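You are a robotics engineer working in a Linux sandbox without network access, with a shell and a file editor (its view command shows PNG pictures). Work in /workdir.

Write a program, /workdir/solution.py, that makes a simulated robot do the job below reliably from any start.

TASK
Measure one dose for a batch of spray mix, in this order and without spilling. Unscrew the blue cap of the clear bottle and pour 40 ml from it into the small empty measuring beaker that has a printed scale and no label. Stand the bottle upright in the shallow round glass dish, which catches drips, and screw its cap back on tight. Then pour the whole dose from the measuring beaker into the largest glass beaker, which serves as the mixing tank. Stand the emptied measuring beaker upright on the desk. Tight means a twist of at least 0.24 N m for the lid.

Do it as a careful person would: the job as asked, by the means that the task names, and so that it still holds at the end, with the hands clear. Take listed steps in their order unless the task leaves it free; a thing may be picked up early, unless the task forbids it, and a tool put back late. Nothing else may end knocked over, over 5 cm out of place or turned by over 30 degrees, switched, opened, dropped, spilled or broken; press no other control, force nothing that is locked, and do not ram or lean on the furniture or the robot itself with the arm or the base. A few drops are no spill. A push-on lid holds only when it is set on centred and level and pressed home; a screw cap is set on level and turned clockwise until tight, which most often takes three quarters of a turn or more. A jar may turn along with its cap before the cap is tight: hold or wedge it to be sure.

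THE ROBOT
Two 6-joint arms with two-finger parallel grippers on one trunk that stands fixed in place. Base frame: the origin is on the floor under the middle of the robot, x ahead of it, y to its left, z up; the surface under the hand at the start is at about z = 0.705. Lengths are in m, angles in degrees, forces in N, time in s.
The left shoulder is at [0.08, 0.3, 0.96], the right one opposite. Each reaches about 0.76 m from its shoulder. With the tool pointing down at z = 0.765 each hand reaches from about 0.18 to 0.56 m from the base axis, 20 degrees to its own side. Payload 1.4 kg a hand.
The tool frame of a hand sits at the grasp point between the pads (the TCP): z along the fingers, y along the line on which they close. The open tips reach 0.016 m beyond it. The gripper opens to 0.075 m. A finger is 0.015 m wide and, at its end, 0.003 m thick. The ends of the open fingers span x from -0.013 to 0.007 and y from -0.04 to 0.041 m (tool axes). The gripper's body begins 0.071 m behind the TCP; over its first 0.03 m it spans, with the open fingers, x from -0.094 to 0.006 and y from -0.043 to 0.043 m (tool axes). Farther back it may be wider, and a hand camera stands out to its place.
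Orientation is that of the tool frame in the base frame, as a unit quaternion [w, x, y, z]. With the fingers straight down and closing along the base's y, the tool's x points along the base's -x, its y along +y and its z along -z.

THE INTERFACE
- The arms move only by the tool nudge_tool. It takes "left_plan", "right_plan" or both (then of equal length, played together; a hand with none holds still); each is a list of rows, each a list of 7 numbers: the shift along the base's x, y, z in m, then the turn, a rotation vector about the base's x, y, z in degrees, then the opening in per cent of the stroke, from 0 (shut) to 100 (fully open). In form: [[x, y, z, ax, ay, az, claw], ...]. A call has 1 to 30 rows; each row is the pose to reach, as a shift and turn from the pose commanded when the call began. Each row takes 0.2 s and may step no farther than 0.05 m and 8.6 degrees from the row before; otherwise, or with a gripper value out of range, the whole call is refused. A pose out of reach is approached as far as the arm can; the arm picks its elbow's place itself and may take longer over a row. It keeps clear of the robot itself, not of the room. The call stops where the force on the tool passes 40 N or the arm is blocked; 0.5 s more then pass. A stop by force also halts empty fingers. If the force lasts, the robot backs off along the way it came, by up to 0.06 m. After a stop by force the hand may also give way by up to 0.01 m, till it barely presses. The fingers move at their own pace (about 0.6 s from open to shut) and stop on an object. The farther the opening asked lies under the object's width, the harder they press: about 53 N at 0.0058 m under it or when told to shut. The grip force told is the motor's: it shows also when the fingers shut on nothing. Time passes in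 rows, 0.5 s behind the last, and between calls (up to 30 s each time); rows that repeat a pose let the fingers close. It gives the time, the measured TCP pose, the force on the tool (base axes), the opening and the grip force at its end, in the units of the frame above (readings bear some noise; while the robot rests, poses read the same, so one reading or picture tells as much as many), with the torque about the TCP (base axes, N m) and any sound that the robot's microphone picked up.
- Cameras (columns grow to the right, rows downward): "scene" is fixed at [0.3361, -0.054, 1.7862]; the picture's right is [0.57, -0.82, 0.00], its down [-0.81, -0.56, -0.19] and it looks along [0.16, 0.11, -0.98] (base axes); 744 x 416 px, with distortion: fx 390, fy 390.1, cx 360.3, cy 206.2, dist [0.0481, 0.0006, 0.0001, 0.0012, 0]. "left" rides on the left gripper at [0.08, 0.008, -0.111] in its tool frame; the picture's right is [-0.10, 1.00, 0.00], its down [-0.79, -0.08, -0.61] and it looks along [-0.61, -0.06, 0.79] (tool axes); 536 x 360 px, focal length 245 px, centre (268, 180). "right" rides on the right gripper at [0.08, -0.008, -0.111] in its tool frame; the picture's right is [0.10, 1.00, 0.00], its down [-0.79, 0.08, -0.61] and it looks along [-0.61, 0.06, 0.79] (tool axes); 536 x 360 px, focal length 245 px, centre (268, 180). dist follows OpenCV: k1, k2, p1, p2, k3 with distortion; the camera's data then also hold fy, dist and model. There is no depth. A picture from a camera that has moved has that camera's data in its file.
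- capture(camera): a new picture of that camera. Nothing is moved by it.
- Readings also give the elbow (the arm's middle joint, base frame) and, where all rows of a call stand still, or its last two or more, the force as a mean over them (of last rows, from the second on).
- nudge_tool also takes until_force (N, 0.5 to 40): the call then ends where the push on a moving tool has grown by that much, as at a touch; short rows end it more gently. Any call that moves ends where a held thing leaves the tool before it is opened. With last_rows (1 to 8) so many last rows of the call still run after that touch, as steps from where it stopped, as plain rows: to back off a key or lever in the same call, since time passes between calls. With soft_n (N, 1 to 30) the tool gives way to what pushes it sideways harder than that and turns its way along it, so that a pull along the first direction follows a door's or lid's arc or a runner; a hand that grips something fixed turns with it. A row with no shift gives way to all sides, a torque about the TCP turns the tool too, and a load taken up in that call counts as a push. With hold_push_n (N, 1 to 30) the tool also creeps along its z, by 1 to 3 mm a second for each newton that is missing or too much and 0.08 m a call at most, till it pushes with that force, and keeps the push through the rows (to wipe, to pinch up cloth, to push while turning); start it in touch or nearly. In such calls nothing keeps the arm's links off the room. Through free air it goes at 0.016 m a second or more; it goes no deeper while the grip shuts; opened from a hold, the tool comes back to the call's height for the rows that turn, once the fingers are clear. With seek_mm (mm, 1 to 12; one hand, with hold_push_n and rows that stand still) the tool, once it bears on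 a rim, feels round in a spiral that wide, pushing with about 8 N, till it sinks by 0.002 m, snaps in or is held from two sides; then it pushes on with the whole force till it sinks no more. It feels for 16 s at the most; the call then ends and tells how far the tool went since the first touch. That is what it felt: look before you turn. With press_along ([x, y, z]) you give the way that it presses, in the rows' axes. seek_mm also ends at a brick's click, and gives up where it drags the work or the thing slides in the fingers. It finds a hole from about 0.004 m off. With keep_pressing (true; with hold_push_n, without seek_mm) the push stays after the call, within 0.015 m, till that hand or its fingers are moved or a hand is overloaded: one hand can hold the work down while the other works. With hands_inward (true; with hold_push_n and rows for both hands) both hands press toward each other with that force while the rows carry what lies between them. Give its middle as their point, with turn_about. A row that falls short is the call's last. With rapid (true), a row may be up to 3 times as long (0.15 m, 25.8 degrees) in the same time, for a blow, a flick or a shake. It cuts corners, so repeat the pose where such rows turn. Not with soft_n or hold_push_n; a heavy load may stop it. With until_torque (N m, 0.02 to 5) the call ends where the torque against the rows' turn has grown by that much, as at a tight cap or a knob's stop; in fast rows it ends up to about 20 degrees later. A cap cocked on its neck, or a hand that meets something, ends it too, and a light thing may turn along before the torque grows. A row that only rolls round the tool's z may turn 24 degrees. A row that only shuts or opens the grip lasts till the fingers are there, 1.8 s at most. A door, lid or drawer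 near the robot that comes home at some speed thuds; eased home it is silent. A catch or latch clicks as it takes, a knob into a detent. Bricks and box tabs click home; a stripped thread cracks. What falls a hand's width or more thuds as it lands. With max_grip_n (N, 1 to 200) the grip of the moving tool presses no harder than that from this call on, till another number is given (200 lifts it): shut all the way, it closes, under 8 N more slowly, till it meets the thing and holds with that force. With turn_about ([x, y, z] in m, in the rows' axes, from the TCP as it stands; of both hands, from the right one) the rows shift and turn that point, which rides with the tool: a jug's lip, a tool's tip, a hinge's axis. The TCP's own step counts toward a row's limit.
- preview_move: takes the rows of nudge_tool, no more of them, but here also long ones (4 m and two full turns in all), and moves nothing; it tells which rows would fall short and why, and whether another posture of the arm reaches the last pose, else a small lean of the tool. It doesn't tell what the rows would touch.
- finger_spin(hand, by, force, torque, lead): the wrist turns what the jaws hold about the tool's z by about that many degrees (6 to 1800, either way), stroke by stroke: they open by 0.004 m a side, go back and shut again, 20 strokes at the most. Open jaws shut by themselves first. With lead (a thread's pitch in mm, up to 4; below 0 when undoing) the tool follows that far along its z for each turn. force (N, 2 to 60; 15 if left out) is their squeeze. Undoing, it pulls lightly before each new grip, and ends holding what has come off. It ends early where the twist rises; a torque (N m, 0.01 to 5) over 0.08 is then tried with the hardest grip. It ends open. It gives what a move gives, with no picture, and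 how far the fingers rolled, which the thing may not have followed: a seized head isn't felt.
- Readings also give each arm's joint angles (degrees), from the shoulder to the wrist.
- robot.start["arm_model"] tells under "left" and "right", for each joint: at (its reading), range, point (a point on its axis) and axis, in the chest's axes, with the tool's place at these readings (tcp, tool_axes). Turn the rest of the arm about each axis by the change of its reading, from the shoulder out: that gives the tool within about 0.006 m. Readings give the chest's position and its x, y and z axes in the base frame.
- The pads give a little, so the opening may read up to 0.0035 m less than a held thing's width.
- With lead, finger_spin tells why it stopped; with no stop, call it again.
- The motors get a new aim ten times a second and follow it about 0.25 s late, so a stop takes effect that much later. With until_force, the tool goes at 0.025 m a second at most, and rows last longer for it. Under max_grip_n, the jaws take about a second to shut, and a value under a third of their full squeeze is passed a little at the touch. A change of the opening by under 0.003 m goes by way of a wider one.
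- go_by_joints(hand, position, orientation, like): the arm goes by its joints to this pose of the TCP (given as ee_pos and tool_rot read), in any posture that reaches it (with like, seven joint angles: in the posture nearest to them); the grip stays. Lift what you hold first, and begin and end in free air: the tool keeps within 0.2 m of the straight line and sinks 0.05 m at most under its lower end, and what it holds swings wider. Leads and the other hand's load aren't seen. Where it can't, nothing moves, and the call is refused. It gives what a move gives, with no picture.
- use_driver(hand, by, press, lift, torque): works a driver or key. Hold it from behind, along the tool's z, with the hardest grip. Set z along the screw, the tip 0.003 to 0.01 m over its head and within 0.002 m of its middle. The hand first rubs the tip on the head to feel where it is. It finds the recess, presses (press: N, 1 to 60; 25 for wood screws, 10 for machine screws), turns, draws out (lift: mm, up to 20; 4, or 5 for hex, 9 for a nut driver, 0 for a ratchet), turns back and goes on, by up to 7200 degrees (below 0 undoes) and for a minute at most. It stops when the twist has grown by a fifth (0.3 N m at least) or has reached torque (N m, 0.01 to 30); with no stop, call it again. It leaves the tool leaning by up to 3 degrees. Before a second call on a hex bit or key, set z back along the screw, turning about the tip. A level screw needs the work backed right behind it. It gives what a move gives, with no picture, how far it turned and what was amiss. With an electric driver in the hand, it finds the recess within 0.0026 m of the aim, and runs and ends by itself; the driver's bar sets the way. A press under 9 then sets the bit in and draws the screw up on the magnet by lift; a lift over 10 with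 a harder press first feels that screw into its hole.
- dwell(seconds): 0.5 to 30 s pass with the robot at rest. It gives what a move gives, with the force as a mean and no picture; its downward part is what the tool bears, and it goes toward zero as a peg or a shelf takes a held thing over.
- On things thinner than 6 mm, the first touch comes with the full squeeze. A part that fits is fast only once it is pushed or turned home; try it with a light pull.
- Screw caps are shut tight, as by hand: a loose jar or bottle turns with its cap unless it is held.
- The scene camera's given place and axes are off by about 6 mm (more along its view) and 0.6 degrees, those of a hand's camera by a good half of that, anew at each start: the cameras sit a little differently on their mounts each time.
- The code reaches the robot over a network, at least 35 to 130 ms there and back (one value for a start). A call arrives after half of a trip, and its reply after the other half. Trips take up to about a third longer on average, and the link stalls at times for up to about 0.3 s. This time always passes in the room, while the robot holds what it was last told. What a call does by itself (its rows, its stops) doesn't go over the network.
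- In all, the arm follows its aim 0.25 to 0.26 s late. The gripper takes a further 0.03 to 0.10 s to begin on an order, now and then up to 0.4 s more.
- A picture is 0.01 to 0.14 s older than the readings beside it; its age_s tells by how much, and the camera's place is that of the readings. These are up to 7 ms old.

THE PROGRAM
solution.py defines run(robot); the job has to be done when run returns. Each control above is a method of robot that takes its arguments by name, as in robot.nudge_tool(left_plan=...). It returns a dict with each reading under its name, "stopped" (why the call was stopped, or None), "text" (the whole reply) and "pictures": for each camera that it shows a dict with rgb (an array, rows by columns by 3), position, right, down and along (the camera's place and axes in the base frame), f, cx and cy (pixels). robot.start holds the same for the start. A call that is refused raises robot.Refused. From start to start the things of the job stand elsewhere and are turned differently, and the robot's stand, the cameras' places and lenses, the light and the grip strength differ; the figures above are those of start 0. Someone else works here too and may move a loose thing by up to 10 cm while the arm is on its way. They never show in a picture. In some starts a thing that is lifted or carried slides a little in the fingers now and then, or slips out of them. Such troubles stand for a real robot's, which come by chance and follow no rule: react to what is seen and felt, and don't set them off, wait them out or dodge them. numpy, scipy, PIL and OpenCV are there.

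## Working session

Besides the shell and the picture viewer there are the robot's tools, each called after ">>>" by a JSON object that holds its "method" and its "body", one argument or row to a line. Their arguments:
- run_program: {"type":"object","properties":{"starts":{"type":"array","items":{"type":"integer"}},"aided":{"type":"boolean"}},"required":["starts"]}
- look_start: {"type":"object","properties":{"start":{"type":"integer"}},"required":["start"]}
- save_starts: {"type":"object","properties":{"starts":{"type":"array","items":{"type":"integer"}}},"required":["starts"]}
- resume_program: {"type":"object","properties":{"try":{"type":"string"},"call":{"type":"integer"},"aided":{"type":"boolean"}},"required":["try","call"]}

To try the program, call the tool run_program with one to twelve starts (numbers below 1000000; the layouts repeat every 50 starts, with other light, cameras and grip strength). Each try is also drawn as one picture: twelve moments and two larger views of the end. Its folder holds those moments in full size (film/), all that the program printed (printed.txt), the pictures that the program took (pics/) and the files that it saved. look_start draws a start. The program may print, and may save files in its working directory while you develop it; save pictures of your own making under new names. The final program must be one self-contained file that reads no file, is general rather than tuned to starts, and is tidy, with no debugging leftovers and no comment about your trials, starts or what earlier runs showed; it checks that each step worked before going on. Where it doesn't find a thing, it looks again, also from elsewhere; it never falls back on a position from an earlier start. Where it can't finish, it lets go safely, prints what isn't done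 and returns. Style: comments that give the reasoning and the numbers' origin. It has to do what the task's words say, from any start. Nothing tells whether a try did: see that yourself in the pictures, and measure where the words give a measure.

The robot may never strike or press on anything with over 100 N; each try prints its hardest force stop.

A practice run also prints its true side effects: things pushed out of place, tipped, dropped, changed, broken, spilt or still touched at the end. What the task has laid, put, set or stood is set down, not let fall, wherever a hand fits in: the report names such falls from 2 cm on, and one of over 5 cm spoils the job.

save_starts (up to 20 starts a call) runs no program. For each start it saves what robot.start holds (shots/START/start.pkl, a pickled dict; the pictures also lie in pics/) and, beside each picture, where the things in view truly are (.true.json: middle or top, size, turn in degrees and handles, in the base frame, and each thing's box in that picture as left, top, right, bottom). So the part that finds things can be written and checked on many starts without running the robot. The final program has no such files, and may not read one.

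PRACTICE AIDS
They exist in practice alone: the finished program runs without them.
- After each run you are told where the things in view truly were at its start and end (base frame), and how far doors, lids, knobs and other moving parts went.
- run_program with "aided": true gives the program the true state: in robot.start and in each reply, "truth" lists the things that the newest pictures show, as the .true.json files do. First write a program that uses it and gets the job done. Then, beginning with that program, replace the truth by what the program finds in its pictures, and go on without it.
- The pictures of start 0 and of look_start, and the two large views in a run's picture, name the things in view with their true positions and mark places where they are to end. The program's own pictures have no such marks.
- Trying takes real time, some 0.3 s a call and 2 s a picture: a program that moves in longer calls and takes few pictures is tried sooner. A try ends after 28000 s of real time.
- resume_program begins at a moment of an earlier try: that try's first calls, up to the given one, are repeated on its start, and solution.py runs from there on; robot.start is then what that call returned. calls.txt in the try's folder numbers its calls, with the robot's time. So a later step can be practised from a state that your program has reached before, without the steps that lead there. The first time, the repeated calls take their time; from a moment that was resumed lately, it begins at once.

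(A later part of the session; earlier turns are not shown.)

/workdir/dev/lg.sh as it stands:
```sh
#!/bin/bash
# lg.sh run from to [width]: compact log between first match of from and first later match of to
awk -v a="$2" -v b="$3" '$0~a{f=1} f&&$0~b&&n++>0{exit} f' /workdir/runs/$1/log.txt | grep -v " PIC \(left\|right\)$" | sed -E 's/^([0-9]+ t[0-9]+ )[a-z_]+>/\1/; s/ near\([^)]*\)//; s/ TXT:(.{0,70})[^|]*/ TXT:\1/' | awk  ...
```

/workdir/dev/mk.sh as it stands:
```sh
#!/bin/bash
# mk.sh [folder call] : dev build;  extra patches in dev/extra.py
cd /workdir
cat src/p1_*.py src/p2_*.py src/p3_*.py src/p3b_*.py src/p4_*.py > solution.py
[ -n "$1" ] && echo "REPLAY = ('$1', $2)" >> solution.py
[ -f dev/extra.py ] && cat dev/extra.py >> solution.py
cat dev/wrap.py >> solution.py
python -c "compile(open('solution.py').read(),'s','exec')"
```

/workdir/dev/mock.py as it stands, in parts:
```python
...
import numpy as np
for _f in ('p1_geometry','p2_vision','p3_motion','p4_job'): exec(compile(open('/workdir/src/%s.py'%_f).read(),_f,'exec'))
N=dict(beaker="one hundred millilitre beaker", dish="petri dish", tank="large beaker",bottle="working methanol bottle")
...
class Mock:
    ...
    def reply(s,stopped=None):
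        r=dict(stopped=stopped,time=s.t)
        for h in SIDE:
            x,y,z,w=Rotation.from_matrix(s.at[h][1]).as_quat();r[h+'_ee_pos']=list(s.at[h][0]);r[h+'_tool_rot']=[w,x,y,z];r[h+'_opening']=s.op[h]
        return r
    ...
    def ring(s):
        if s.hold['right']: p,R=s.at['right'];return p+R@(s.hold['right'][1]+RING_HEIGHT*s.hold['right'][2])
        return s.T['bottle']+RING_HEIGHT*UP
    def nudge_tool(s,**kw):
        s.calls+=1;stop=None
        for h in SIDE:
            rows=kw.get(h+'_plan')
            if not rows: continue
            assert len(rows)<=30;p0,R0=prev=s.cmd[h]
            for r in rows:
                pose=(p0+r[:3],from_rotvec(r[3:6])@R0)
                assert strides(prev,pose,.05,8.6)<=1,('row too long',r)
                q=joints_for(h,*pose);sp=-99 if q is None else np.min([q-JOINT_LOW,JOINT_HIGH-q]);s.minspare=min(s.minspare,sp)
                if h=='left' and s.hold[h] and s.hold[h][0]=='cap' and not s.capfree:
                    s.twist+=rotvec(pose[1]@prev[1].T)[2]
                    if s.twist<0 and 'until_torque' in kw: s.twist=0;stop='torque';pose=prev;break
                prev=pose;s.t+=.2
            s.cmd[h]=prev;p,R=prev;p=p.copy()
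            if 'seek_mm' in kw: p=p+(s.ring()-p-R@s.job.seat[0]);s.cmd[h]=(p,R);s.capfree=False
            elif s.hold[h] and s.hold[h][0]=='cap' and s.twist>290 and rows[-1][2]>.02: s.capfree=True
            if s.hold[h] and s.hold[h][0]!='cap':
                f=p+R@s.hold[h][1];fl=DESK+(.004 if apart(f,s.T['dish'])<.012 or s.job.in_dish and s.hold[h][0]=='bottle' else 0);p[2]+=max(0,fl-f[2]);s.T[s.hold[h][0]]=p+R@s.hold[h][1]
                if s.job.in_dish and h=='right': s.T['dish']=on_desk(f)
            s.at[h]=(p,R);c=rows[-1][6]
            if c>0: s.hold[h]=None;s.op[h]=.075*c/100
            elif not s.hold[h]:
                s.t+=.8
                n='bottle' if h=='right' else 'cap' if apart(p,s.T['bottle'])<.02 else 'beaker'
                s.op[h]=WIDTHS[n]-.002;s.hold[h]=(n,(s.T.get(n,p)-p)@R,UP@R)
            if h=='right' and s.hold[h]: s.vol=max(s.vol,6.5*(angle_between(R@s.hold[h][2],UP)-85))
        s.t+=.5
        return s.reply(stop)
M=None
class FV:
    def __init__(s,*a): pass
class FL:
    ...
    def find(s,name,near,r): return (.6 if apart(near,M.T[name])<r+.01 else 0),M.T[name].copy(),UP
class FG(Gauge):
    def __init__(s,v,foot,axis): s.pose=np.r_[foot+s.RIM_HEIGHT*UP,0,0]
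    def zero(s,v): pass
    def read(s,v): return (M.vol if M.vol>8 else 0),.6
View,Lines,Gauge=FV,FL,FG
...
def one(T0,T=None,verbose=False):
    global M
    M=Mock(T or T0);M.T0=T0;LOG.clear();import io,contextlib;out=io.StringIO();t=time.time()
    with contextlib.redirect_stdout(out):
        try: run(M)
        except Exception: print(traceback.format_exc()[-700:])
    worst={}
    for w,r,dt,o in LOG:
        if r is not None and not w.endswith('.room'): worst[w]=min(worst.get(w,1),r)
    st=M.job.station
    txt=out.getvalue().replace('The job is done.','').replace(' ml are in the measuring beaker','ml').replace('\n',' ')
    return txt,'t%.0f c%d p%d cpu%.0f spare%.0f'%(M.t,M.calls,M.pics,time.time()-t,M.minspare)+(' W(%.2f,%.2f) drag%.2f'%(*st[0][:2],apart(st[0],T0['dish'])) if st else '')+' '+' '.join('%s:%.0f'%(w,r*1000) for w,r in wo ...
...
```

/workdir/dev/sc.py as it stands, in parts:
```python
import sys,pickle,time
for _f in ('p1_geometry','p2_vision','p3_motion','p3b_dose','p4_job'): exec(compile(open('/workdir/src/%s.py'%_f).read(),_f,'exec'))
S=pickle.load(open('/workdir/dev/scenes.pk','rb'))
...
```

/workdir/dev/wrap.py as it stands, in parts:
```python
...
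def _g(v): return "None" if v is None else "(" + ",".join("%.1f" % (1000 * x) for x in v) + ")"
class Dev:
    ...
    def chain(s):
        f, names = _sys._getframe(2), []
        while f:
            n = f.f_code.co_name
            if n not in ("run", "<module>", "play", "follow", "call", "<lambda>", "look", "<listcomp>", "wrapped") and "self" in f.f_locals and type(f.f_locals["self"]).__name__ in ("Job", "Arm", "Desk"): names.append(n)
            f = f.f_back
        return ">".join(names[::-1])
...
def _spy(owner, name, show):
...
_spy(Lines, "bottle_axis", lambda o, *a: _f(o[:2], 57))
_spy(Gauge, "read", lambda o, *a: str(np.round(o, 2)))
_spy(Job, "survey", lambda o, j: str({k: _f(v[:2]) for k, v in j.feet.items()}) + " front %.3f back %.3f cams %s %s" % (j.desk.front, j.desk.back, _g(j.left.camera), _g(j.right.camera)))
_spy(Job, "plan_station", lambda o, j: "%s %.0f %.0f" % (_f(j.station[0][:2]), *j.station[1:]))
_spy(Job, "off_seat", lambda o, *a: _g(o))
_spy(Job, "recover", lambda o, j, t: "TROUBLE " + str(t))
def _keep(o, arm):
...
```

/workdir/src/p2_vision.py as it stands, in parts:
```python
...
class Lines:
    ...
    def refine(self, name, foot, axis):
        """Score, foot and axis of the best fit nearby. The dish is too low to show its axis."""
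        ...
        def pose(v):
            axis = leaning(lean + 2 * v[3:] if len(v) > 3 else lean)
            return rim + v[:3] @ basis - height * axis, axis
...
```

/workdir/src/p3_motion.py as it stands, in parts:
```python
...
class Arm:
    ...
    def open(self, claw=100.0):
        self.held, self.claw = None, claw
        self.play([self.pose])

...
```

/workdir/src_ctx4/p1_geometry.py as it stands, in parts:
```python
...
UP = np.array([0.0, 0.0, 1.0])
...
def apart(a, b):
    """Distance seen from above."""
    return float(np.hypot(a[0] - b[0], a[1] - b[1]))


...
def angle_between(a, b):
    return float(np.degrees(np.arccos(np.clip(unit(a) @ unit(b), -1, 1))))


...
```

```bash
cd /workdir/dev; python - <<'EOF'
s=open('mock.py').read()
def rep(a,b):
    global s
    assert s.count(a)==1,(s.count(a),a)
    s=s.replace(a,b)
rep("'p3_motion','p4_job'","'p3_motion','p3b_dose','p4_job'")
rep("r=dict(stopped=stopped,time=s.t)","r=dict(stopped=stopped,time=s.t,text='')")
rep("""            if 'seek_mm' in kw: p=p+(s.ring()-p-R@s.job.seat[0]);s.cmd[h]=(p,R);s.capfree=False
            elif""","""            if h=='left' and s.capfree and s.job.in_dish and (s.ring()-p-R@s.job.seat[0])[2]>0: p=p+(s.ring()-p-R@s.job.seat[0]);s.cmd[h]=(p,R);s.capfree=False
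            elif""")
rep("s.vol=max(s.vol,6.5*(angle_between(R@s.hold[h][2],UP)-85))","D=max(1e-6,8*(angle_between(R@s.hold[h][2],UP)-86.5)-s.vol);s.vol+=D-(D**-.5+.12)**-2")
rep("""class FV:
    def __init__(s,*a): pass""","""class FV:
    def __init__(s,pic,position=None,axes=None): s.position=position""")
rep("""class FG(Gauge):
    def __init__(s,v,foot,axis): s.pose=np.r_[foot+s.RIM_HEIGHT*UP,0,0]
    def zero(s,v): pass
    def read(s,v): return (M.vol if M.vol>8 else 0),.6""","""    def refine(s,name,f,a): return (.6 if apart(f,M.T[name])<.01 else 0),M.T[name].copy(),UP
class FG(Gauge):
    def __init__(s,v,rim,axis): s.rim,s.axis=rim,axis
    def volume(s): return M.vol if M.vol>8 and not M.job.beaker_home else None""")
rep("replace(' ml are in the measuring beaker','ml')","replace('The measuring beaker holds ','')")
open('mock.py','w').write(s)
s=open('wrap.py').read()
rep('''_spy(Gauge, "read", lambda o, *a: str(np.round(o, 2)))''','''_spy(Gauge, "volume", lambda o, g: "%s calm %.2f %s" % (o and round(o, 1), g.clearness, _g(g.fitted[5:]) if o else ""))
_spy(Pour, "tip_to", lambda o, p, *a: "%.1f read %.2f" % (p.tilt, angle_between(p.right.pose[1] @ p.right.held.axis, UP)))
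_spy(Pour, "watch", lambda o, p: "rim%s" % _g(p.rim))''')
rep('''_spy(Job, "off_seat", lambda o, *a: _g(o))\n''','')
rep('''in ("Job", "Arm", "Desk"): names.append(n)''','''in ("Job", "Arm", "Desk", "Pour"): names.append(n)''')
rep('''"<listcomp>", "wrapped")''','''"<listcomp>", "wrapped", "attempt")''')
open('wrap.py','w').write(s)
EOF
(python mock.py 0 1 2 3 4 5 6 7 8 9 > m_a.txt &  python mock.py 10 11 12 13 14 15 16 17 18 19 > m_b.txt; wait); cat m_a.txt m_b.txt | cut -c1-330
```

```text
0 39.9 ml.   t256 c156 p52 cpu1 spare15 W(0.43,-0.11) drag0.12 plan_station:19 plan_emptying:17
1 39.9 ml.   t264 c158 p52 cpu1 spare10 W(0.36,-0.18) drag0.20 plan_emptying:17
2 39.9 ml.   t262 c158 p52 cpu1 spare6 W(0.38,-0.14) drag0.15 take_beaker.plan:18 plan_emptying:17
3 39.9 ml.   t267 c160 p52 cpu1 spare8 W(0.38,-0.14) drag0.26 plan_emptying:17
4 39.9 ml.   t266 c162 p53 cpu1 spare15 W(0.38,-0.14) drag0.19 take_bottle.plan:18 plan_emptying:17
5 39.9 ml.   t267 c160 p52 cpu1 spare6 W(0.42,-0.08) drag0.25 plan_emptying:17
6 39.9 ml.   t259 c154 p52 cpu1 spare20 W(0.38,-0.14) drag0.23 plan_emptying:17
7 39.9 ml.   t262 c158 p52 cpu1 spare8 W(0.38,-0.16) drag0.17 plan_emptying:17
8 39.9 ml.   t263 c161 p53 cpu2 spare0 W(0.34,-0.20) drag0.17 plan_emptying:17
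9 39.9 ml.   t270 c162 p53 cpu1 spare10 W(0.42,-0.16) drag0.20 plan_station:7 take_beaker.plan:18 plan_emptying:17
10 39.9 ml.   t263 c161 p53 cpu1 spare9 W(0.40,-0.12) drag0.17 plan_emptying:17
11 39.9 ml.   t263 c158 p52 cpu1 spare17 W(0.38,-0.14) drag0.20 plan_emptying:17
12 39.9 ml.   t263 c159 p53 cpu1 spare9 W(0.42,-0.10) drag0.13 plan_emptying:17
13 39.9 ml.   t259 c156 p52 cpu1 spare8 W(0.38,-0.14) drag0.14 plan_emptying:17
14 39.9 ml.   t255 c154 p52 cpu1 spare16 W(0.36,-0.18) drag0.02 plan_station:12 plan_emptying:17
15 39.9 ml.   t262 c158 p52 cpu1 spare17 W(0.38,-0.14) drag0.16 plan_emptying:17
16 39.9 ml.   t262 c162 p53 cpu1 spare12 W(0.42,-0.10) drag0.17 plan_emptying:6
17 39.9 ml.   t248 c146 p51 cpu1 spare12 W(0.40,-0.10) drag0.11 plan_emptying:17
18 39.9 ml.   t271 c162 p52 cpu1 spare20 W(0.38,-0.14) drag0.31 plan_emptying:17
19 39.9 ml.   t268 c160 p52 cpu1 spare11 W(0.38,-0.14) drag0.27 plan_emptying:17
```

```bash
cd /workdir; rm -f dev/extra.py; dev/mk.sh
```

```text
(no output)
```

>>> {"method": "run_program", "body": {
  "starts": [1,3,9,18],
  "aided": true
}}

```text
start 1: the program ran to its end; ended at 34 s after 33 calls; force stops 0; side effects: none; picture: runs/011_start1/film.png
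truly, at the start (base frame, m): working methanol bottle middle [0.365, -0.266, 0.771], turned 162.0 degrees; one hundred millilitre beaker middle [0.4, -0.07, 0.741], turned -90.0 degrees; petri dish middle [0.47, -0.347, 0.712], turned -99.0 degrees; large beaker middle [0.434, 0.245, 0.768], turned 167.0 degrees; preparation desk middle [0.65, 0.275, 0.354], turned -90.0 degrees; lid middle [0.365, -0.266, 0.833], turned 162.0 degrees; white bench wipe middle [0.594, 0.268, 0.708], its own corners [[0.52, 0.336, 0.708], [0.526, 0.199, 0.71], [0.664, 0.2, 0.708], [0.657, 0.338, 0.71]], 100% lying open; blank data disc middle [0.61, -0.3, 0.706], turned -107.0 degrees; solvent beaker middle [0.58, 0.47, 0.741], turned -90.0 degrees; red-capped sample vial middle [0.57, 0.12, 0.725], turned -110.0 degrees; extract beaker middle [0.61, -0.15, 0.735], turned -90.0 degrees; sample vial middle [0.61, 0.12, 0.725], turned -72.0 degrees; green-capped standard vial middle [0.57, 0.08, 0.725], turned -101.0 degrees; sample vial middle [0.61, 0.1, 0.725], turned -85.0 degrees; sample vial middle [0.61, 0.08, 0.725], turned -98.0 degrees; white-capped blank vial middle [0.57, 0.04, 0.725], turned -74.0 degrees
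truly, at the end (base frame, m): working methanol bottle middle [0.333, -0.199, 0.771], turned -173.0 degrees; one hundred millilitre beaker middle [0.4, -0.07, 0.741], turned -90.0 degrees; petri dish middle [0.47, -0.347, 0.712], turned -99.0 degrees; large beaker middle [0.434, 0.245, 0.768], turned 167.0 degrees; preparation desk middle [0.65, 0.275, 0.354], turned -90.0 degrees; lid middle [0.333, -0.199, 0.833], turned -173.0 degrees; extract beaker middle [0.61, -0.15, 0.735], turned -90.0 degrees; blank data disc middle [0.61, -0.3, 0.706], turned -107.0 degrees; sample vial middle [0.61, -0.02, 0.725], turned -96.0 degrees; white-capped blank vial middle [0.57, 0.04, 0.725], turned -74.0 degrees; sample vial middle [0.61, 0.02, 0.725], turned -70.0 degrees; vial rack of the day middle [0.59, 0.05, 0.714], turned -90.0 degrees; sample vial middle [0.61, 0.04, 0.725], turned -107.0 degrees; green-capped standard vial middle [0.57, 0.08, 0.725], turned -101.0 degrees; sample vial middle [0.61, 0.08, 0.725], turned -98.0 degrees; solvent beaker middle [0.58, 0.47, 0.741], turned -90.0 degrees
truly, parts that move: sniffer switch turns from -7 (shut) to 7 (open) degrees: -7 at the start, -7 to -7 on the way, -7 at the end; timer clear key slides from 0 (shut) to 2 (open) mm: -0 at the start, -0 to -0 on the way, -0 at the end; timer start key slides from 0 (shut) to 2 (open) mm: -0 at the start, -0 to -0 on the way, -0 at the end; timer min key slides from 0 (shut) to 2 (open) mm: -0 at the start, -0 to -0 on the way, -0 at the end
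While trying to unscrew the cap: the left hand has no clear way
While trying to unscrew the cap: the left hand has no clear way
While trying to unscrew the cap: the left hand has no clear way
Not done: unscrew the cap; pour 40 ml into the measuring beaker; stand the bottle in the dish; screw the cap on tight; slide the dish back to its place; pour the dose into the tank; stand the measuring beaker on the desk.

start 3: the program ran to its end; ended at 403 s after 311 calls; force stops 0; side effects: none; picture: runs/011_start3/film.png
truly, at the start (base frame, m): working methanol bottle middle [0.353, -0.15, 0.771], turned 88.0 degrees; one hundred millilitre beaker middle [0.45, -0.02, 0.741], turned -90.0 degrees; petri dish middle [0.519, -0.36, 0.712], turned -140.0 degrees; large beaker middle [0.411, 0.226, 0.768], turned 62.0 degrees; preparation desk middle [0.7, 0.325, 0.354], turned -90.0 degrees; lid middle [0.353, -0.15, 0.833], turned 88.0 degrees; white bench wipe middle [0.644, 0.318, 0.708], its own corners [[0.57, 0.386, 0.708], [0.576, 0.249, 0.71], [0.714, 0.25, 0.708], [0.707, 0.388, 0.71]], 100% lying open; red-capped sample vial middle [0.62, 0.17, 0.725], turned -110.0 degrees; blank data disc middle [0.66, -0.25, 0.706], turned -107.0 degrees; green-capped standard vial middle [0.62, 0.13, 0.725], turned -101.0 degrees; sample vial middle [0.66, 0.17, 0.725], turned -72.0 degrees; sample vial middle [0.66, 0.15, 0.725], turned -85.0 degrees; white-capped blank vial middle [0.62, 0.09, 0.725], turned -74.0 degrees; solvent beaker middle [0.63, 0.52, 0.741], turned -90.0 degrees; sample vial middle [0.66, 0.13, 0.725], turned -98.0 degrees; vial rack of the day middle [0.64, 0.1, 0.714], turned -90.0 degrees
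truly, at the end (base frame, m): working methanol bottle middle [0.522, -0.353, 0.775], turned 49.0 degrees; one hundred millilitre beaker middle [0.382, 0.38, 0.741], turned -24.0 degrees; petri dish middle [0.522, -0.346, 0.712], turned -133.0 degrees; large beaker middle [0.411, 0.226, 0.768], turned 62.0 degrees; preparation desk middle [0.7, 0.325, 0.354], turned -90.0 degrees; white bench wipe middle [0.644, 0.318, 0.708], its own corners [[0.57, 0.386, 0.708], [0.576, 0.249, 0.71], [0.714, 0.25, 0.708], [0.707, 0.388, 0.71]], 100% lying open; solvent beaker middle [0.63, 0.52, 0.741], turned -90.0 degrees; red-capped sample vial middle [0.62, 0.17, 0.725], turned -110.0 degrees; lid middle [0.522, -0.353, 0.837], turned 52.0 degrees; green-capped standard vial middle [0.62, 0.13, 0.725], turned -101.0 degrees; sample vial middle [0.66, 0.17, 0.725], turned -72.0 degrees; sample vial middle [0.66, 0.15, 0.725], turned -85.0 degrees; white-capped blank vial middle [0.62, 0.09, 0.725], turned -74.0 degrees; sample vial middle [0.66, 0.13, 0.725], turned -98.0 degrees; vial rack of the day middle [0.64, 0.1, 0.714], turned -90.0 degrees; sample vial middle [0.66, 0.09, 0.725], turned -107.0 degrees
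truly, parts that move: timer min key slides from 0 (shut) to 2 (open) mm: -0 at the start, -0 to -0 on the way, -0 at the end; label print key slides from 0 (shut) to 2 (open) mm: -0 at the start, -0 to -0 on the way, -0 at the end; label printer switch turns from -7 (shut) to 7 (open) degrees: -7 at the start, -7 to -7 on the way, -7 at the end; timer start key slides from 0 (shut) to 2 (open) mm: -0 at the start, -0 to -0 on the way, -0 at the end; timer clear key slides from 0 (shut) to 2 (open) mm: -0 at the start, -0 to -0 on the way, -0 at the end; sniffer switch turns from -7 (shut) to 7 (open) degrees: -7 at the start, -7 to -7 on the way, -7 at the end
The measuring beaker holds 40.6 ml.
While trying to pour the dose into the tank: the left hand's camera does not find the tank
While trying to pour the dose into the tank: the left hand's camera does not find the tank
While trying to pour the dose into the tank: the left hand's camera does not find the tank
Not done: pour the dose into the tank; stand the measuring beaker on the desk.

start 9: the program ran to its end; ended at 284 s after 235 calls; force stops 0; side effects: petri dish was pushed out of place; picture: runs/011_start9/film.png
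truly, at the start (base frame, m): working methanol bottle middle [0.446, -0.286, 0.771], turned -3.0 degrees; one hundred millilitre beaker middle [0.5, -0.07, 0.741], turned -90.0 degrees; petri dish middle [0.62, -0.172, 0.712], turned -101.0 degrees; large beaker middle [0.414, 0.041, 0.768], turned 176.0 degrees; preparation desk middle [0.75, 0.275, 0.354], turned -90.0 degrees; lid middle [0.446, -0.286, 0.833], turned -3.0 degrees; white bench wipe middle [0.694, 0.268, 0.708], its own corners [[0.62, 0.336, 0.708], [0.626, 0.199, 0.71], [0.764, 0.2, 0.708], [0.757, 0.338, 0.71]], 100% lying open; blank data disc middle [0.71, -0.3, 0.706], turned -107.0 degrees; solvent beaker middle [0.68, 0.47, 0.741], turned -90.0 degrees; red-capped sample vial middle [0.67, 0.12, 0.725], turned -110.0 degrees; extract beaker middle [0.71, -0.15, 0.735], turned -90.0 degrees; green-capped standard vial middle [0.67, 0.08, 0.725], turned -101.0 degrees; sample vial middle [0.71, 0.12, 0.725], turned -72.0 degrees; sample vial middle [0.71, 0.1, 0.725], turned -85.0 degrees; white-capped blank vial middle [0.67, 0.04, 0.725], turned -74.0 degrees; sample vial middle [0.71, 0.08, 0.725], turned -98.0 degrees
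truly, at the end (base frame, m): working methanol bottle middle [0.42, -0.141, 0.775], turned 14.0 degrees; one hundred millilitre beaker middle [0.5, -0.07, 0.741], turned -90.0 degrees; petri dish middle [0.424, -0.142, 0.712], turned -86.0 degrees; large beaker middle [0.414, 0.041, 0.768], turned 176.0 degrees; preparation desk middle [0.75, 0.275, 0.354], turned -90.0 degrees; lid middle [0.42, -0.141, 0.837], turned 52.0 degrees; extract beaker middle [0.71, -0.15, 0.735], turned -90.0 degrees; white-capped blank vial middle [0.67, 0.04, 0.725], turned -74.0 degrees; blank data disc middle [0.71, -0.3, 0.706], turned -107.0 degrees; sample vial middle [0.71, -0.02, 0.725], turned -96.0 degrees; green-capped standard vial middle [0.67, 0.08, 0.725], turned -101.0 degrees; sample vial middle [0.71, 0.02, 0.725], turned -70.0 degrees; vial rack of the day middle [0.69, 0.05, 0.714], turned -90.0 degrees; sample vial middle [0.71, 0.04, 0.725], turned -107.0 degrees; red-capped sample vial middle [0.67, 0.12, 0.725], turned -110.0 degrees; sample vial middle [0.71, 0.08, 0.725], turned -98.0 degrees
truly, parts that move: sniffer switch turns from -7 (shut) to 7 (open) degrees: -7 at the start, -7 to -7 on the way, -7 at the end; timer clear key slides from 0 (shut) to 2 (open) mm: -0 at the start, -0 to -0 on the way, -0 at the end; timer start key slides from 0 (shut) to 2 (open) mm: -0 at the start, -0 to -0 on the way, -0 at the end; timer min key slides from 0 (shut) to 2 (open) mm: -0 at the start, -0 to -0 on the way, -0 at the end
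The measuring beaker holds 39.6 ml.
While trying to screw the cap on tight: the left hand's camera does not find the cap
While trying to screw the cap on tight: the left hand's camera does not find the cap
While trying to screw the cap on tight: the left hand's camera does not find the cap
Not done: screw the cap on tight; slide the dish back to its place; pour the dose into the tank; stand the measuring beaker on the desk.

start 18: the program ran to its end; ended at 262 s after 217 calls; force stops 2, the hardest at 40 N; side effects: petri dish was pushed out of place; picture: runs/011_start18/film.png
truly, at the start (base frame, m): working methanol bottle middle [0.41, -0.231, 0.771], turned -151.0 degrees; one hundred millilitre beaker middle [0.45, -0.07, 0.741], turned -90.0 degrees; petri dish middle [0.511, -0.421, 0.712], turned 41.0 degrees; large beaker middle [0.368, 0.174, 0.768], turned -142.0 degrees; preparation desk middle [0.7, 0.275, 0.354], turned -90.0 degrees; lid middle [0.41, -0.231, 0.833], turned -151.0 degrees; white bench wipe middle [0.644, 0.268, 0.708], its own corners [[0.57, 0.336, 0.708], [0.576, 0.199, 0.71], [0.714, 0.2, 0.708], [0.707, 0.338, 0.71]], 100% lying open; blank data disc middle [0.66, -0.3, 0.706], turned -107.0 degrees; solvent beaker middle [0.63, 0.47, 0.741], turned -90.0 degrees; red-capped sample vial middle [0.62, 0.12, 0.725], turned -110.0 degrees; extract beaker middle [0.66, -0.15, 0.735], turned -90.0 degrees; green-capped standard vial middle [0.62, 0.08, 0.725], turned -101.0 degrees; sample vial middle [0.66, 0.12, 0.725], turned -72.0 degrees; sample vial middle [0.66, 0.1, 0.725], turned -85.0 degrees; sample vial middle [0.66, 0.08, 0.725], turned -98.0 degrees; white-capped blank vial middle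 [0.62, 0.04, 0.725], turned -74.0 degrees
truly, at the end (base frame, m): working methanol bottle middle [0.38, -0.18, 0.775], turned -142.0 degrees; one hundred millilitre beaker middle [0.451, -0.066, 0.741], turned -92.0 degrees; petri dish middle [0.385, -0.179, 0.712], turned 85.0 degrees; large beaker middle [0.368, 0.174, 0.768], turned -142.0 degrees; preparation desk middle [0.7, 0.275, 0.354], turned -90.0 degrees; lid middle [0.37, -0.1, 0.713], turned 175.0 degrees; white-capped blank vial middle [0.62, 0.04, 0.725], turned -74.0 degrees; green-capped standard vial middle [0.62, 0.08, 0.725], turned -101.0 degrees; vial rack of the day middle [0.64, 0.05, 0.714], turned -90.0 degrees; sample vial middle [0.66, -0.02, 0.725], turned -96.0 degrees; sample vial middle [0.66, 0.02, 0.725], turned -70.0 degrees; extract beaker middle [0.66, -0.15, 0.735], turned -90.0 degrees; red-capped sample vial middle [0.62, 0.12, 0.725], turned -110.0 degrees; sample vial middle [0.66, 0.04, 0.725], turned -107.0 degrees; sample vial middle [0.66, 0.08, 0.725], turned -98.0 degrees; blank data disc middle [0.66, -0.3, 0.706], turned -107.0 degrees
truly, parts that move: timer min key slides from 0 (shut) to 2 (open) mm: -0 at the start, -0 to -0 on the way, -0 at the end; timer start key slides from 0 (shut) to 2 (open) mm: -0 at the start, -0 to -0 on the way, -0 at the end; timer clear key slides from 0 (shut) to 2 (open) mm: -0 at the start, -0 to -0 on the way, -0 at the end; sniffer switch turns from -7 (shut) to 7 (open) degrees: -7 at the start, -7 to -7 on the way, -7 at the end; label print key slides from 0 (shut) to 2 (open) mm: -0 at the start, -0 to -0 on the way, -0 at the end; syringe plunger slides from 0 (shut) to 40 (open) mm: -0 at the start, -0 to -0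 on the way, -0 at the end
The measuring beaker holds 39.9 ml.
While trying to screw the cap on tight: the left arm was stopped: stopped in row 1 (left hand): the force on the tool passed its limit at 40 N (the readings are from after the stop) (hand on the other arm); the commanded pose is now the measured one
While trying to screw the cap on tight: the left hand's camera does not find the bottle's neck
While trying to screw the cap on tight: the bottle's neck does not show in the right hand
While trying to free the left hand: the left arm was stopped: stopped in row 10 (left hand): the force on the tool passed its limit at 40 N (the readings are from after the stop); the commanded pose is now the measured one
Not done: screw the cap on tight; slide the dish back to its place; pour the dose into the tank; stand the measuring beaker on the desk.
```

```bash
cd /workdir; dev/lg.sh 011_start1 "^1 " XXX 200 | tail -26
```

```text
1 t3 survey L10 d(-207,99,45) r(-0,0,35) c100 ->(191,403,929) F(3,1,1) M(8,-1,2) o75.1 R10 d(-205,-97,45) r(0,-1,-35) c100 ->(193,-401,932) F(4,-0,1) M(-8,-5,-9) o75.1  |B(365,-266,771) t0 y162 |b(400
4 t3 scene PIC scene {survey {'bottle': '(351,-269)', 'dish': '(454,-351)', 'tank': '(426,242)', 'beaker': '(386,-73)'} front 0.235 back 0.536 cams (75.9,7.5,-113.2) (78.3,-10.9,-106.5)}
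5 t6 take_bottle>approach>travel R13 d(159,135,-27) r(56,20,-65) c100 ->(349,-266,903) F(-1,2,2) M(-7,1,8) o75.1 
6 t8 take_bottle>approach>wait R3 d(0,0,0) r(0,0,0) c100 ->(349,-266,903) F(0,-1,2) M(-6,4,2) o75.1  {fit_cap -> (367.6,-263.0,834.0)} {bottle_axis (3,-2)}
8 t10 take_bottle>settle R6 d(23,3,-61) r(3,3,0) c100 ->(370,-264,842) F(-2,0,2) M(-8,0,5) o75.1 
9 t10 take_bottle>settle R1 d(2,0,-0) r(-0,-0,-0) c100 ->(373,-263,841) F(-1,0,2) M(-10,4,4) o75.1  {fit_cap -> (372.1,-264.3,832.6)}
11 t12 take_bottle>settle R4 d(0,1,-32) r(-0,-0,-0) c100 ->(374,-262,810) F(-3,1,1) M(-8,9,2) o75.1  {fit_cap -> (371.1,-265.7,835.4)}
13 t13 take_bottle>settle R4 d(-2,-1,-36) r(-0,-0,0) c100 ->(374,-263,776) F(-2,3,3) M(-5,2,-2) o75.1 
14 t14 take_bottle>settle R1 d(-2,0,-2) r(-0,0,0) c100 ->(373,-262,774) F(-1,-1,2) M(-1,5,3) o75.1  {fit_cap -> (371.1,-266.5,835.7)}
16 t16 take_bottle>shut_on R1 d(0,0,0) r(0,0,0) c0 ->(373,-262,774) F(-2,2,2) M(-6,-7,-2) o64.8  {fit_cap -> (371.9,-266.7,835.7)} {plan_station (340,-200) 100 -126}
18 t18 carry>lift>settle R4 d(0,0,35) r(0,0,0) c0 ->(369,-262,796) F(1,-3,-6) M(13,-11,-3) o64.8  |B(362,-266,793) t2 y162 |L(363,-265,855) t2 y162
19 t18 carry>lift>settle R1 d(4,0,13) r(1,-1,-0) c0 ->(370,-263,805) F(-1,1,-3) M(-13,3,0) o64.8  |B(362,-266,802) t1 y162 |L(363,-265,864) t1 y162
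20 t20 carry>travel R5 d(-31,67,1) r(1,-1,25) c0 ->(342,-198,814) F(-4,2,0) M(6,-6,-8) o64.8  |B(336,-202,807) t1 y-173 |L(335,-203,869) t1 y-173
21 t21 carry>settle R1 d(-3,2,-7) r(-1,1,0) c0 ->(340,-196,808) F(0,1,-1) M(6,0,2) o64.8  |B(335,-201,802) t1 y-172 |L(334,-200,864) t1 y-172
22 t22 put_down>lower_to_touch>settle R4 d(0,0,-26) r(0,0,0) c0 ->(339,-195,782) F(-1,0,0) M(5,4,4) o64.8  |B(333,-200,776) t1 y-172 |L(333,-199,838) t1 y-172
23 t23 put_down>lower_to_touch R1 d(1,-1,-6) r(0,-0,-0) c0 ->(339,-195,778) F(-3,1,1) M(-3,-5,7) o64.8  |B(333,-200,772) t1 y-172 |L(334,-199,834) t1 y-172
24 t24 put_down>lower_to_touch R1 d(1,-1,-6) r(-0,-1,-0) c0 ->(340,-195,777) F(-4,1,3) M(-15,-1,-2) o64.8 
25 t25 put_down>lower_to_touch R1 d(0,-1,-6) r(-1,-1,1) c0 ->(340,-195,777) F(-3,0,4) M(-19,-4,2) o64.8 
26 t25 straighten_bottle>relax R1 d(-2,0,12) r(0,1,0) c0 ->(340,-196,778) F(4,-2,-5) M(10,1,-6) o64.8 
27 t26 straighten_bottle>open R1 d(0,0,0) r(0,0,0) c100 ->(340,-195,778) F(0,-1,-2) M(-2,-6,2) o75.3 
28 t28 straighten_bottle>shut_on R1 d(0,0,0) r(0,0,0) c0 ->(340,-195,778) F(2,-1,-0) M(7,-2,-4) o64.9  {fit_cap -> (340.7,-200.3,838.8)} {recover TROUBLE the left hand has no clear way} {plan_station 
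30 t30 set_aside>let_go>relax R1 d(-0,-0,0) r(-0,0,-0) c0 ->(340,-195,778) F(2,-1,-0) M(14,0,-8) o64.9 
31 t31 set_aside>let_go>open R1 d(0,0,0) r(0,0,0) c100 ->(340,-195,778) F(2,-1,-3) M(-1,-8,0) o74.9 
32 t32 set_aside>let_go>withdraw>settle R4 d(0,0,25) r(0,0,0) c100 ->(340,-196,803) F(2,-1,-3) M(2,-7,0) o74.9 
33 t34 set_aside>let_go>withdraw>settle R5 d(3,-19,95) r(-0,-0,0) c100 ->(342,-213,898) F(3,-2,-4) M(4,0,-6) o74.9 
```

```bash
cd /workdir; dev/lg.sh 011_start18 "recap>slide" XXX 215 | head -48
```

```text
132 t167 slide_dish R7 d(-30,50,-2) r(-0,1,7) c0 ->(495,-380,776) F(5,-7,-2) M(-12,8,2) o63.6  |B(496,-379,776) t3 y-167 |D(498,-385,712) t0 y47
133 t169 slide_dish R8 d(-40,56,0) r(-1,2,10) c0 ->(453,-320,773) F(2,-3,-2) M(-3,-13,-1) o63.6  |B(455,-319,776) t1 y-158 |D(456,-326,712) t0 y57
134 t171 slide_dish R7 d(-30,45,-2) r(-0,-1,10) c0 ->(424,-276,772) F(2,-1,-1) M(-5,-5,-8) o63.6  |B(427,-277,775) t0 y-148 |D(430,-285,712) t0 y65
135 t173 slide_dish R8 d(-33,52,-1) r(0,-0,12) c0 ->(390,-221,772) F(2,-1,-1) M(-4,-3,1) o63.6  |B(393,-224,776) t0 y-136 |D(398,-230,712) t0 y78
136 t176 slide_dish R7 d(-30,47,-0) r(-0,-0,12) c0 ->(360,-174,771) F(4,-2,-0) M(-18,8,7) o63.6  |B(364,-178,775) t0 y-125 |D(370,-184,712) t0 y90
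137 t176 slide_dish R1 d(-0,-0,-1) r(0,-0,0) c0 ->(360,-174,771) F(3,-2,-0) M(-12,-4,1) o63.6 
138 t177 straighten_bottle>relax R1 d(6,-3,6) r(-0,-1,-1) c0 ->(360,-175,772) F(1,-0,-2) M(10,-4,-3) o63.6 
139 t178 straighten_bottle>open R1 d(0,0,0) r(0,0,0) c100 ->(360,-175,772) F(0,1,-2) M(1,-7,-3) o75.4 
140 t180 straighten_bottle>shut_on R1 d(0,0,0) r(0,0,0) c0 ->(359,-175,772) F(1,-1,-0) M(7,-1,0) o63.5  {fit_ring -> (360.0,-179.8,822.6)}
142 t182 seat_cap>travel L8 d(-159,-220,76) r(-17,-12,-17) c0 ->(370,-162,869) F(5,-0,1) M(5,11,-8) o32.5  |B(364,-180,776) t1 y-125 |L(379,-152,847) t9 y170
143 t183 seat_cap>settle L2 d(-9,-20,10) r(-3,-0,-2) c0 ->(366,-169,873) F(-2,11,0) M(3,-4,2) o32.5  |B(363,-182,776) t2 y-124 |L(376,-158,850) t8 y169
144 t184 seat_cap>settle L1 d(-5,-13,6) r(-3,1,-1) c0 ->(366,-170,874) F(2,6,0) M(27,-7,7) o32.5 
145 t185 seat_cap>wait L2 d(0,0,0) r(0,0,0) c0 ->(366,-170,874) F(0,9,0) M(20,-4,6) o32.5  {fit_ring -> (354.0,-197.0,843.1)}
147 t186 seat_cap L1 d(-11,-29,0) r(-2,0,-1) c0 ->(368,-189,876) F(-3,20,2) M(2,-5,-8) o32.5  |B(365,-192,778) t10 y-124 |L(379,-177,853) t7 y169 {fit_ring -> (355.9,-215.8,843.6)}
149 t187 seat_cap L1 d(-11,-29,0) r(-1,1,-2) c0 ->(370,-204,877) F(2,17,5) M(-78,-35,-26) o32.5  |B(367,-200,779) t16 y-126 |L(382,-191,853) t8 y170 {fit_ring -> (357.9,-229.6,844.0)}
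151 t188 seat_cap L1 d(-11,-28,0) r(-2,0,-2) c0 ->(371,-216,877) F(0,26,8) M(-137,-34,-58) o32.5  |B(371,-209,779) t16 y-128 |D(370,-186,712) t0 y90 |L(384,-201,853) t10 y169 {fit_ring -> (360.1,-243.3,843.2)}
153 t189 seat_cap L1 d(-10,-30,0) r(-3,-0,-1) c0 ->(373,-202,875) F(3,-3,3) M(-24,-3,-13) o32.5  STOP:stopped in row 1 (left hand): the force on the tool passed its limit at 40 N (the readings are from after the sto
154 t191 slide_dish R4 d(-6,28,-1) r(-2,0,5) c0 ->(368,-190,777) F(-1,-12,-3) M(227,47,19) o63.3  TXT:stops so far: 1, the hardest at 40 N |B(374,-198,779) t16 y-127 |L(384
155 t192 slide_dish R2 d(-9,15,0) r(-1,0,4) c0 ->(368,-179,777) F(4,-18,-5) M(294,70,35) o63.3  TXT:stops so far: 1, the hardest at 40 N |B(375,-188,779) t16 y-125 |L(380
156 t193 straighten_bottle>relax R2 d(20,-20,6) r(4,-2,-10) c0 ->(371,-184,778) F(0,-4,-3) M(91,5,19) o63.3  TXT:stops so far: 1, the hardest at 40 N |B(376,-190,780) t18 y-130 |L(381
157 t195 straighten_bottle>open R1 d(0,0,0) r(0,0,0) c100 ->(374,-190,778) F(-0,-3,-1) M(54,15,18) o75.0  TXT:stops so far: 1, the hardest at 40 N |B(373,-185,778) t9 y-129 |D(372,|L(384,-190,859) t12 y170
158 t196 straighten_bottle>shut_on R1 d(0,0,0) r(0,0,0) c0 ->(374,-190,779) F(2,-4,-1) M(52,16,15) o64.1  TXT:stops so far: 1, the hardest at 40 N |B(378,-184,778) t9 y-129 |D(377, {fit_ring -> (370.2,-192.0,824.0)}
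160 t198 seat_cap>travel L1 d(-4,7,-1) r(-6,-0,-2) c0 ->(373,-209,877) F(5,-6,1) M(15,-5,6) o32.5  TXT:stops so far: 1, the hardest at 40 N |L(382,-201,853) t5 y167
161 t198 seat_cap>settle L1 d(-1,15,3) r(2,1,0) c0 ->(368,-198,874) F(4,-6,-1) M(-1,-2,3) o32.5  TXT:stops so far: 1, the hardest at 40 N |L(374,-192,851) t6 y167
162 t199 seat_cap>settle L1 d(3,4,6) r(1,-0,0) c0 ->(369,-194,878) F(-4,6,-3) M(-14,-3,-2) o32.5  TXT:stops so far: 1, the hardest at 40 N |L(374,-189,854) t7 y166
163 t200 seat_cap>wait L2 d(0,0,0) r(0,0,0) c0 ->(368,-193,878) F(-1,-1,-2) M(-7,-8,2) o32.5  TXT:stops so far: 1, the hardest at 40 N {fit_ring -> (369.4,-199.0,843.0)}
165 t201 seat_cap L1 d(3,-8,-3) r(-0,-1,1) c0 ->(372,-200,888) F(-4,7,-0) M(-6,-3,0) o32.5  TXT:stops so far: 1, the hardest at 40 N |L(380,-193,866) t5 y167 {fit_ring -> (366.1,-199.5,843.7)}
167 t203 seat_cap L1 d(-5,-1,-8) r(1,1,-0) c0 ->(369,-199,880) F(-5,8,0) M(-8,-10,-1) o32.5  TXT:stops so far: 1, the hardest at 40 N |L(377,-192,858) t7 y167 {fit_ring -> (365.5,-199.5,843.8)}
169 t204 seat_cap L1 d(-2,-2,-8) r(-0,-0,-0) c0 ->(366,-201,873) F(3,-4,1) M(14,8,-2) o32.5  TXT:stops so far: 1, the hardest at 40 N |L(374,-193,850) t7 y167 {fit_ring -> (365.5,-199.4,843.3)}
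171 t205 seat_cap L1 d(1,-0,-7) r(-0,-0,-0) c0 ->(366,-200,867) F(0,1,2) M(6,9,-4) o32.5  TXT:stops so far: 1, the hardest at 40 N |L(374,-192,845) t7 y167 {fit_ring -> (366.0,-199.6,842.4)}
173 t206 seat_cap L1 d(1,-1,-2) r(-0,-0,-0) c0 ->(367,-201,867) F(2,-2,4) M(23,-1,-4) o32.5  TXT:stops so far: 1, the hardest at 40 N {fit_ring -> (369.6,-205.9,837.6)}
175 t207 seat_cap L1 d(4,-7,0) r(-0,0,0) c0 ->(368,-202,866) F(-6,10,4) M(16,-7,-7) o32.5  TXT:stops so far: 1, the hardest at 40 N |L(376,-195,844) t7 y167 {fit_ring -> (370.9,-208.6,836.5)}
177 t208 seat_cap L1 d(4,-8,0) r(-1,-0,0) c0 ->(370,-206,866) F(-8,12,3) M(-22,-22,-11) o32.5  TXT:stops so far: 1, the hardest at 40 N |B(380,-186,779) t11 y-132 |L(378 {fit_ring -> (372.6,-212.4,836.7)}
179 t209 seat_cap L1 d(4,-8,0) r(-1,-0,0) c0 ->(371,-210,866) F(-7,11,5) M(-23,-24,-19) o32.5  TXT:stops so far: 1, the hardest at 40 N |B(381,-189,779) t11 y-133 |L(379 {fit_ring -> (373.8,-216.6,836.4)}
181 t210 seat_cap L1 d(4,-8,0) r(-1,-1,0) c0 ->(373,-214,866) F(-9,16,7) M(-26,-19,-19) o32.5  TXT:stops so far: 1, the hardest at 40 N |B(383,-192,779) t12 y-134 |L(381 {fit_ring -> (375.9,-220.1,836.2)}
183 t211 seat_cap L1 d(4,-8,0) r(-1,-0,0) c0 ->(377,-218,866) F(-10,20,7) M(-74,-36,-26) o32.5  TXT:stops so far: 1, the hardest at 40 N |B(386,-197,779) t11 y-135 |D(380|L(385,-210,844) t8 y167 {fit_ring -> (378.4,
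185 t212 seat_cap L1 d(3,-5,0) r(-1,-1,0) c0 ->(378,-220,866) F(-12,20,9) M(-52,-17,-32) o32.5  TXT:stops so far: 1, the hardest at 40 N
186 t212 seat_cap>off_seat>see_ring PIC left |L(387,-211,844) t8 y167 {fit_ring -> (379.7,-222.2,839.3)}
187 t213 seat_cap L1 d(3,-4,0) r(-1,-0,-0) c0 ->(381,-222,866) F(-8,20,8) M(-66,-34,-33) o32.5  TXT:stops so far: 1, the hardest at 40 N |B(390,-201,779) t11 y-136 |D(384|L(389,-213,844) t7 y167
188 t215 seat_cap>shift L6 d(0,0,-19) r(0,0,0) c0 ->(383,-225,865) F(-11,21,14) M(-34,-24,-31) o32.2  TXT:stops so far: 1, the hardest at 40 N |B(392,-203,779) t11 y-137 |D(386|L(392,-216,844) t7 y167 {fit_ring -> (
190 t230 seat_cap L3 d(0,0,0) r(0,0,0) c0 ->(375,-216,868) F(2,1,6) M(19,-1,0) o32.4 hold_push_n=5 seek_mm=4 press_along=[0, 0, -1] TXT:the left tool went since the first touch: [-0.0064, 0.0082, 0.0008] st|B(391,-1
192 t232 slide_dish R5 d(-22,24,-3) r(0,1,12) c0 ->(382,-188,778) F(1,-16,6) M(31,42,2) o63.8  TXT:stops so far: 1, the hardest at 40 N |B(387,-187,778) t9 y-121 |L(382,
193 t234 slide_dish R4 d(-19,10,-1) r(5,4,1) c0 ->(376,-180,777) F(9,-19,5) M(-15,55,12) o63.8  TXT:stops so far: 1, the hardest at 40 N |B(383,-179,778) t12 y-121 |D(386|L(379,-191,844) t3 y174
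194 t235 straighten_bottle>relax R2 d(20,-20,6) r(-4,-7,-10) c0 ->(377,-183,780) F(11,-14,-6) M(141,101,66) o63.8  TXT:stops so far: 1, the hardest at 40 N |B(382,-180,779) t13 y-131 |L(375
195 t236 straighten_bottle>open R1 d(0,0,0) r(0,0,0) c100 ->(372,-182,782) F(8,-13,-6) M(233,96,79) o74.9  TXT:stops so far: 1, the hardest at 40 N |B(377,-185,779) t12 y-128 |L(371
196 t237 straighten_bottle>shut_on R1 d(0,0,0) r(0,0,0) c0 ->(371,-182,782) F(6,-13,-2) M(245,93,77) o64.1  TXT:stops so far: 1, the hardest at 40 N {fit_ring -> None} {recover TROUBLE the bottle's neck does not sho
198 t238 set_aside>let_go>relax R2 d(20,-20,4) r(2,-0,-10) c0 ->(373,-190,782) F(5,-2,-2) M(57,41,21) o64.1  TXT:stops so far: 1, the hardest at 40 N |B(377,-191,779) t12 y-134 |L(373
```

```bash
cd /workdir; dev/lg.sh 011_start18 "reach_for_cap" "pour_dose" 250 | sed -E 's/ M\([^)]*\)//; s/ c[0-9]+ / /' | head -48
```

```text
30 t33 reach_for_cap>travel L22 d(189,-553,-61) r(-43,-45,-147) ->(380,-156,874) F(-5,4,-0) o74.9 
31 t34 reach_for_cap>settle L1 d(1,3,-5) r(-0,0,0) ->(379,-152,860) F(8,-8,1) o74.9 
32 t35 reach_for_cap>settle L1 d(2,-0,9) r(-1,-0,0) ->(383,-153,873) F(2,-2,0) o74.9 
33 t36 reach_for_cap>wait L2 d(0,0,0) r(0,0,0) ->(383,-153,873) F(4,-3,1) o74.9  {fit_cap -> (364.8,-188.4,844.9)}
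35 t37 reach_for_cap>settle L4 d(-18,-36,-24) r(0,0,0) ->(366,-185,855) F(-8,10,0) o74.9 
36 t38 reach_for_cap>settle L1 d(-1,-4,-6) r(1,0,-0) ->(363,-188,843) F(-3,4,1) o74.9  {fit_cap -> (362.9,-194.8,843.4)}
38 t39 reach_for_cap>grip_cap>settle L1 d(0,-7,4) r(-1,-1,0) ->(360,-186,839) F(0,-1,-1) o74.9  TXT:left hand out of reach, approached as far as the arm can: row 1 (row 1
39 t40 reach_for_cap>grip_cap>settle L1 d(3,-8,9) r(-1,-1,0) ->(361,-189,833) F(-1,0,-3) o74.9  TXT:left hand out of reach, approached as far as the arm can: row 1 (row 1
40 t41 reach_for_cap>grip_cap>shut_on L1 d(0,0,0) r(0,0,0) ->(364,-193,842) F(-1,3,-2) o33.0 
41 t43 unscrew>twist L8 d(0,0,0) r(-0,0,60) ->(361,-198,847) F(5,-10,-2) o32.4  |B(366,-183,773) t5 y-128 |L(367,-189,836) t5 y-74
42 t44 unscrew>regrip_cap>open L1 d(0,0,0) r(0,0,0) ->(362,-195,845) F(3,-3,-1) o54.5 
43 t46 unscrew>regrip_cap>twist L8 d(0,0,0) r(0,-0,-60) ->(366,-197,858) F(-5,6,2) o54.5  {fit_cap -> None} {fit_cap -> (372.1,-206.4,860.1)}
45 t47 unscrew>regrip_cap>grip_cap>settle L1 d(7,-10,6) r(2,2,0) ->(364,-195,854) F(-6,7,0) o54.5  TXT:left hand out of reach, approached as far as the arm can: row 1 (row 1
46 t48 unscrew>regrip_cap>grip_cap>settle L1 d(9,-12,10) r(1,1,0) ->(362,-194,853) F(-2,3,0) o54.5  TXT:left hand out of reach, approached as far as the arm can: row 1 (row 1
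47 t49 unscrew>regrip_cap>grip_cap>shut_on L1 d(0,0,0) r(0,0,0) ->(367,-198,853) F(1,-2,2) o32.7  |L(367,-187,836) t5 y-73
48 t51 unscrew>twist L8 d(-3,5,0) r(0,0,60) ->(359,-185,842) F(4,-8,1) o32.7  |B(369,-183,774) t6 y-129 |L(372,-188,836) t6 y-14
49 t52 unscrew>regrip_cap>open L1 d(0,0,0) r(0,0,0) ->(361,-190,850) F(2,-3,0) o53.8  |L(370,-187,836) t5 y-14
50 t54 unscrew>regrip_cap>twist L8 d(0,0,0) r(0,0,-61) ->(365,-197,865) F(-7,7,-1) o53.8  |B(367,-182,773) t5 y-128 {fit_cap -> (371.9,-205.5,860.9)}
52 t56 unscrew>regrip_cap>grip_cap>settle L1 d(7,-9,-0) r(2,3,0) ->(365,-196,860) F(-5,4,0) o53.8  TXT:left hand out of reach, approached as far as the arm can: row 1 (row 1
53 t56 unscrew>regrip_cap>grip_cap>settle L1 d(7,-9,5) r(2,2,1) ->(361,-192,856) F(-3,4,1) o53.7  TXT:left hand out of reach, approached as far as the arm can: row 1 (row 1|L(368,-187,836) t5 y-13
54 t57 unscrew>regrip_cap>grip_cap>shut_on L1 d(0,0,0) r(0,0,0) ->(366,-195,856) F(0,-0,1) o32.5  |B(365,-180,773) t3 y-127 |L(366,-184,836) t3 y-13
55 t60 unscrew>twist L8 d(-2,2,0) r(0,-0,60) ->(359,-187,848) F(5,-8,2) o32.5  |B(368,-183,774) t6 y-128 |L(371,-188,837) t6 y47
56 t61 unscrew>regrip_cap>open L1 d(0,0,0) r(0,0,0) ->(358,-188,851) F(0,-1,-1) o53.8  |L(369,-188,837) t5 y47
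57 t63 unscrew>regrip_cap>twist L8 d(0,0,0) r(0,-0,-59) ->(360,-193,856) F(6,-7,0) o53.8  |B(366,-182,773) t5 y-127 {fit_cap -> (365.6,-202.1,853.4)}
59 t64 unscrew>regrip_cap>grip_cap>settle L1 d(6,-9,2) r(1,1,-0) ->(361,-194,853) F(-2,4,2) o53.9  TXT:left hand out of reach, approached as far as the arm can: row 1 (row 1
60 t65 unscrew>regrip_cap>grip_cap>settle L1 d(5,-8,5) r(0,1,0) ->(360,-192,846) F(-0,-1,-1) o53.8  TXT:left hand out of reach, approached as far as the arm can: row 1 (row 1
61 t66 unscrew>regrip_cap>grip_cap>shut_on L1 d(0,0,0) r(0,0,0) ->(362,-191,840) F(-1,0,0) o32.5  |B(364,-180,773) t3 y-126 |L(364,-183,836) t3 y48
62 t68 unscrew>twist L8 d(2,-2,0) r(0,0,60) ->(361,-195,849) F(4,-3,0) o32.5  |B(366,-182,774) t7 y-125 |L(369,-189,838) t7 y106
63 t69 unscrew>regrip_cap>open L1 d(0,0,0) r(0,0,0) ->(360,-195,849) F(2,-4,-2) o54.3 
64 t71 unscrew>regrip_cap>twist L8 d(0,0,0) r(0,0,-59) ->(364,-199,865) F(-6,6,2) o54.5  {fit_cap -> (369.3,-210.2,863.4)}
66 t72 unscrew>regrip_cap>grip_cap>settle L1 d(5,-11,2) r(1,2,-1) ->(362,-195,857) F(-6,7,-1) o54.5  TXT:left hand out of reach, approached as far as the arm can: row 1 (row 1
67 t73 unscrew>regrip_cap>grip_cap>settle L1 d(7,-15,11) r(0,1,-1) ->(361,-194,859) F(-6,6,0) o54.3  TXT:left hand out of reach, approached as far as the arm can: row 1 (row 1
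68 t74 unscrew>regrip_cap>grip_cap>shut_on L1 d(0,0,0) r(0,0,0) ->(366,-198,859) F(-0,1,0) o32.9  |B(365,-180,774) t6 y-125 |L(366,-187,838) t6 y107
69 t76 unscrew>twist L8 d(-2,5,0) r(-0,0,60) ->(358,-191,852) F(6,-9,-1) o32.6  |B(367,-183,774) t8 y-126 |L(371,-191,840) t6 y167 {fit_ring -> (356.7,-189.5,840.8)}
71 t78 unscrew>pull_cap>shift L5 d(0,0,30) r(0,0,0) ->(359,-190,873) F(-1,3,-3) o32.6  |B(364,-178,774) t7 y-124 |L(366,-183,849) t7 y167 {fit_ring -> (359.5,-195.5,837.4)}
73 t79 unscrew>pull_cap>settle L1 d(-1,-1,10) r(-0,0,-0) ->(356,-186,883) F(-2,5,-2) o32.6  |L(364,-179,860) t9 y167
74 t80 unscrew>pull_cap>settle L1 d(2,-5,-0) r(-1,-1,-0) ->(359,-190,887) F(1,-2,-1) o32.6  |L(365,-183,864) t8 y167
75 t81 unscrew>pull_cap>shift L2 d(-18,36,20) r(0,0,0) ->(339,-160,906) F(5,-9,0) o32.6  |L(345,-154,883) t8 y167
76 t83 approach>travel L8 d(180,198,-100) r(17,11,17) ->(521,36,818) F(-2,2,1) o32.6  |L(522,45,803) t25 y-172
```

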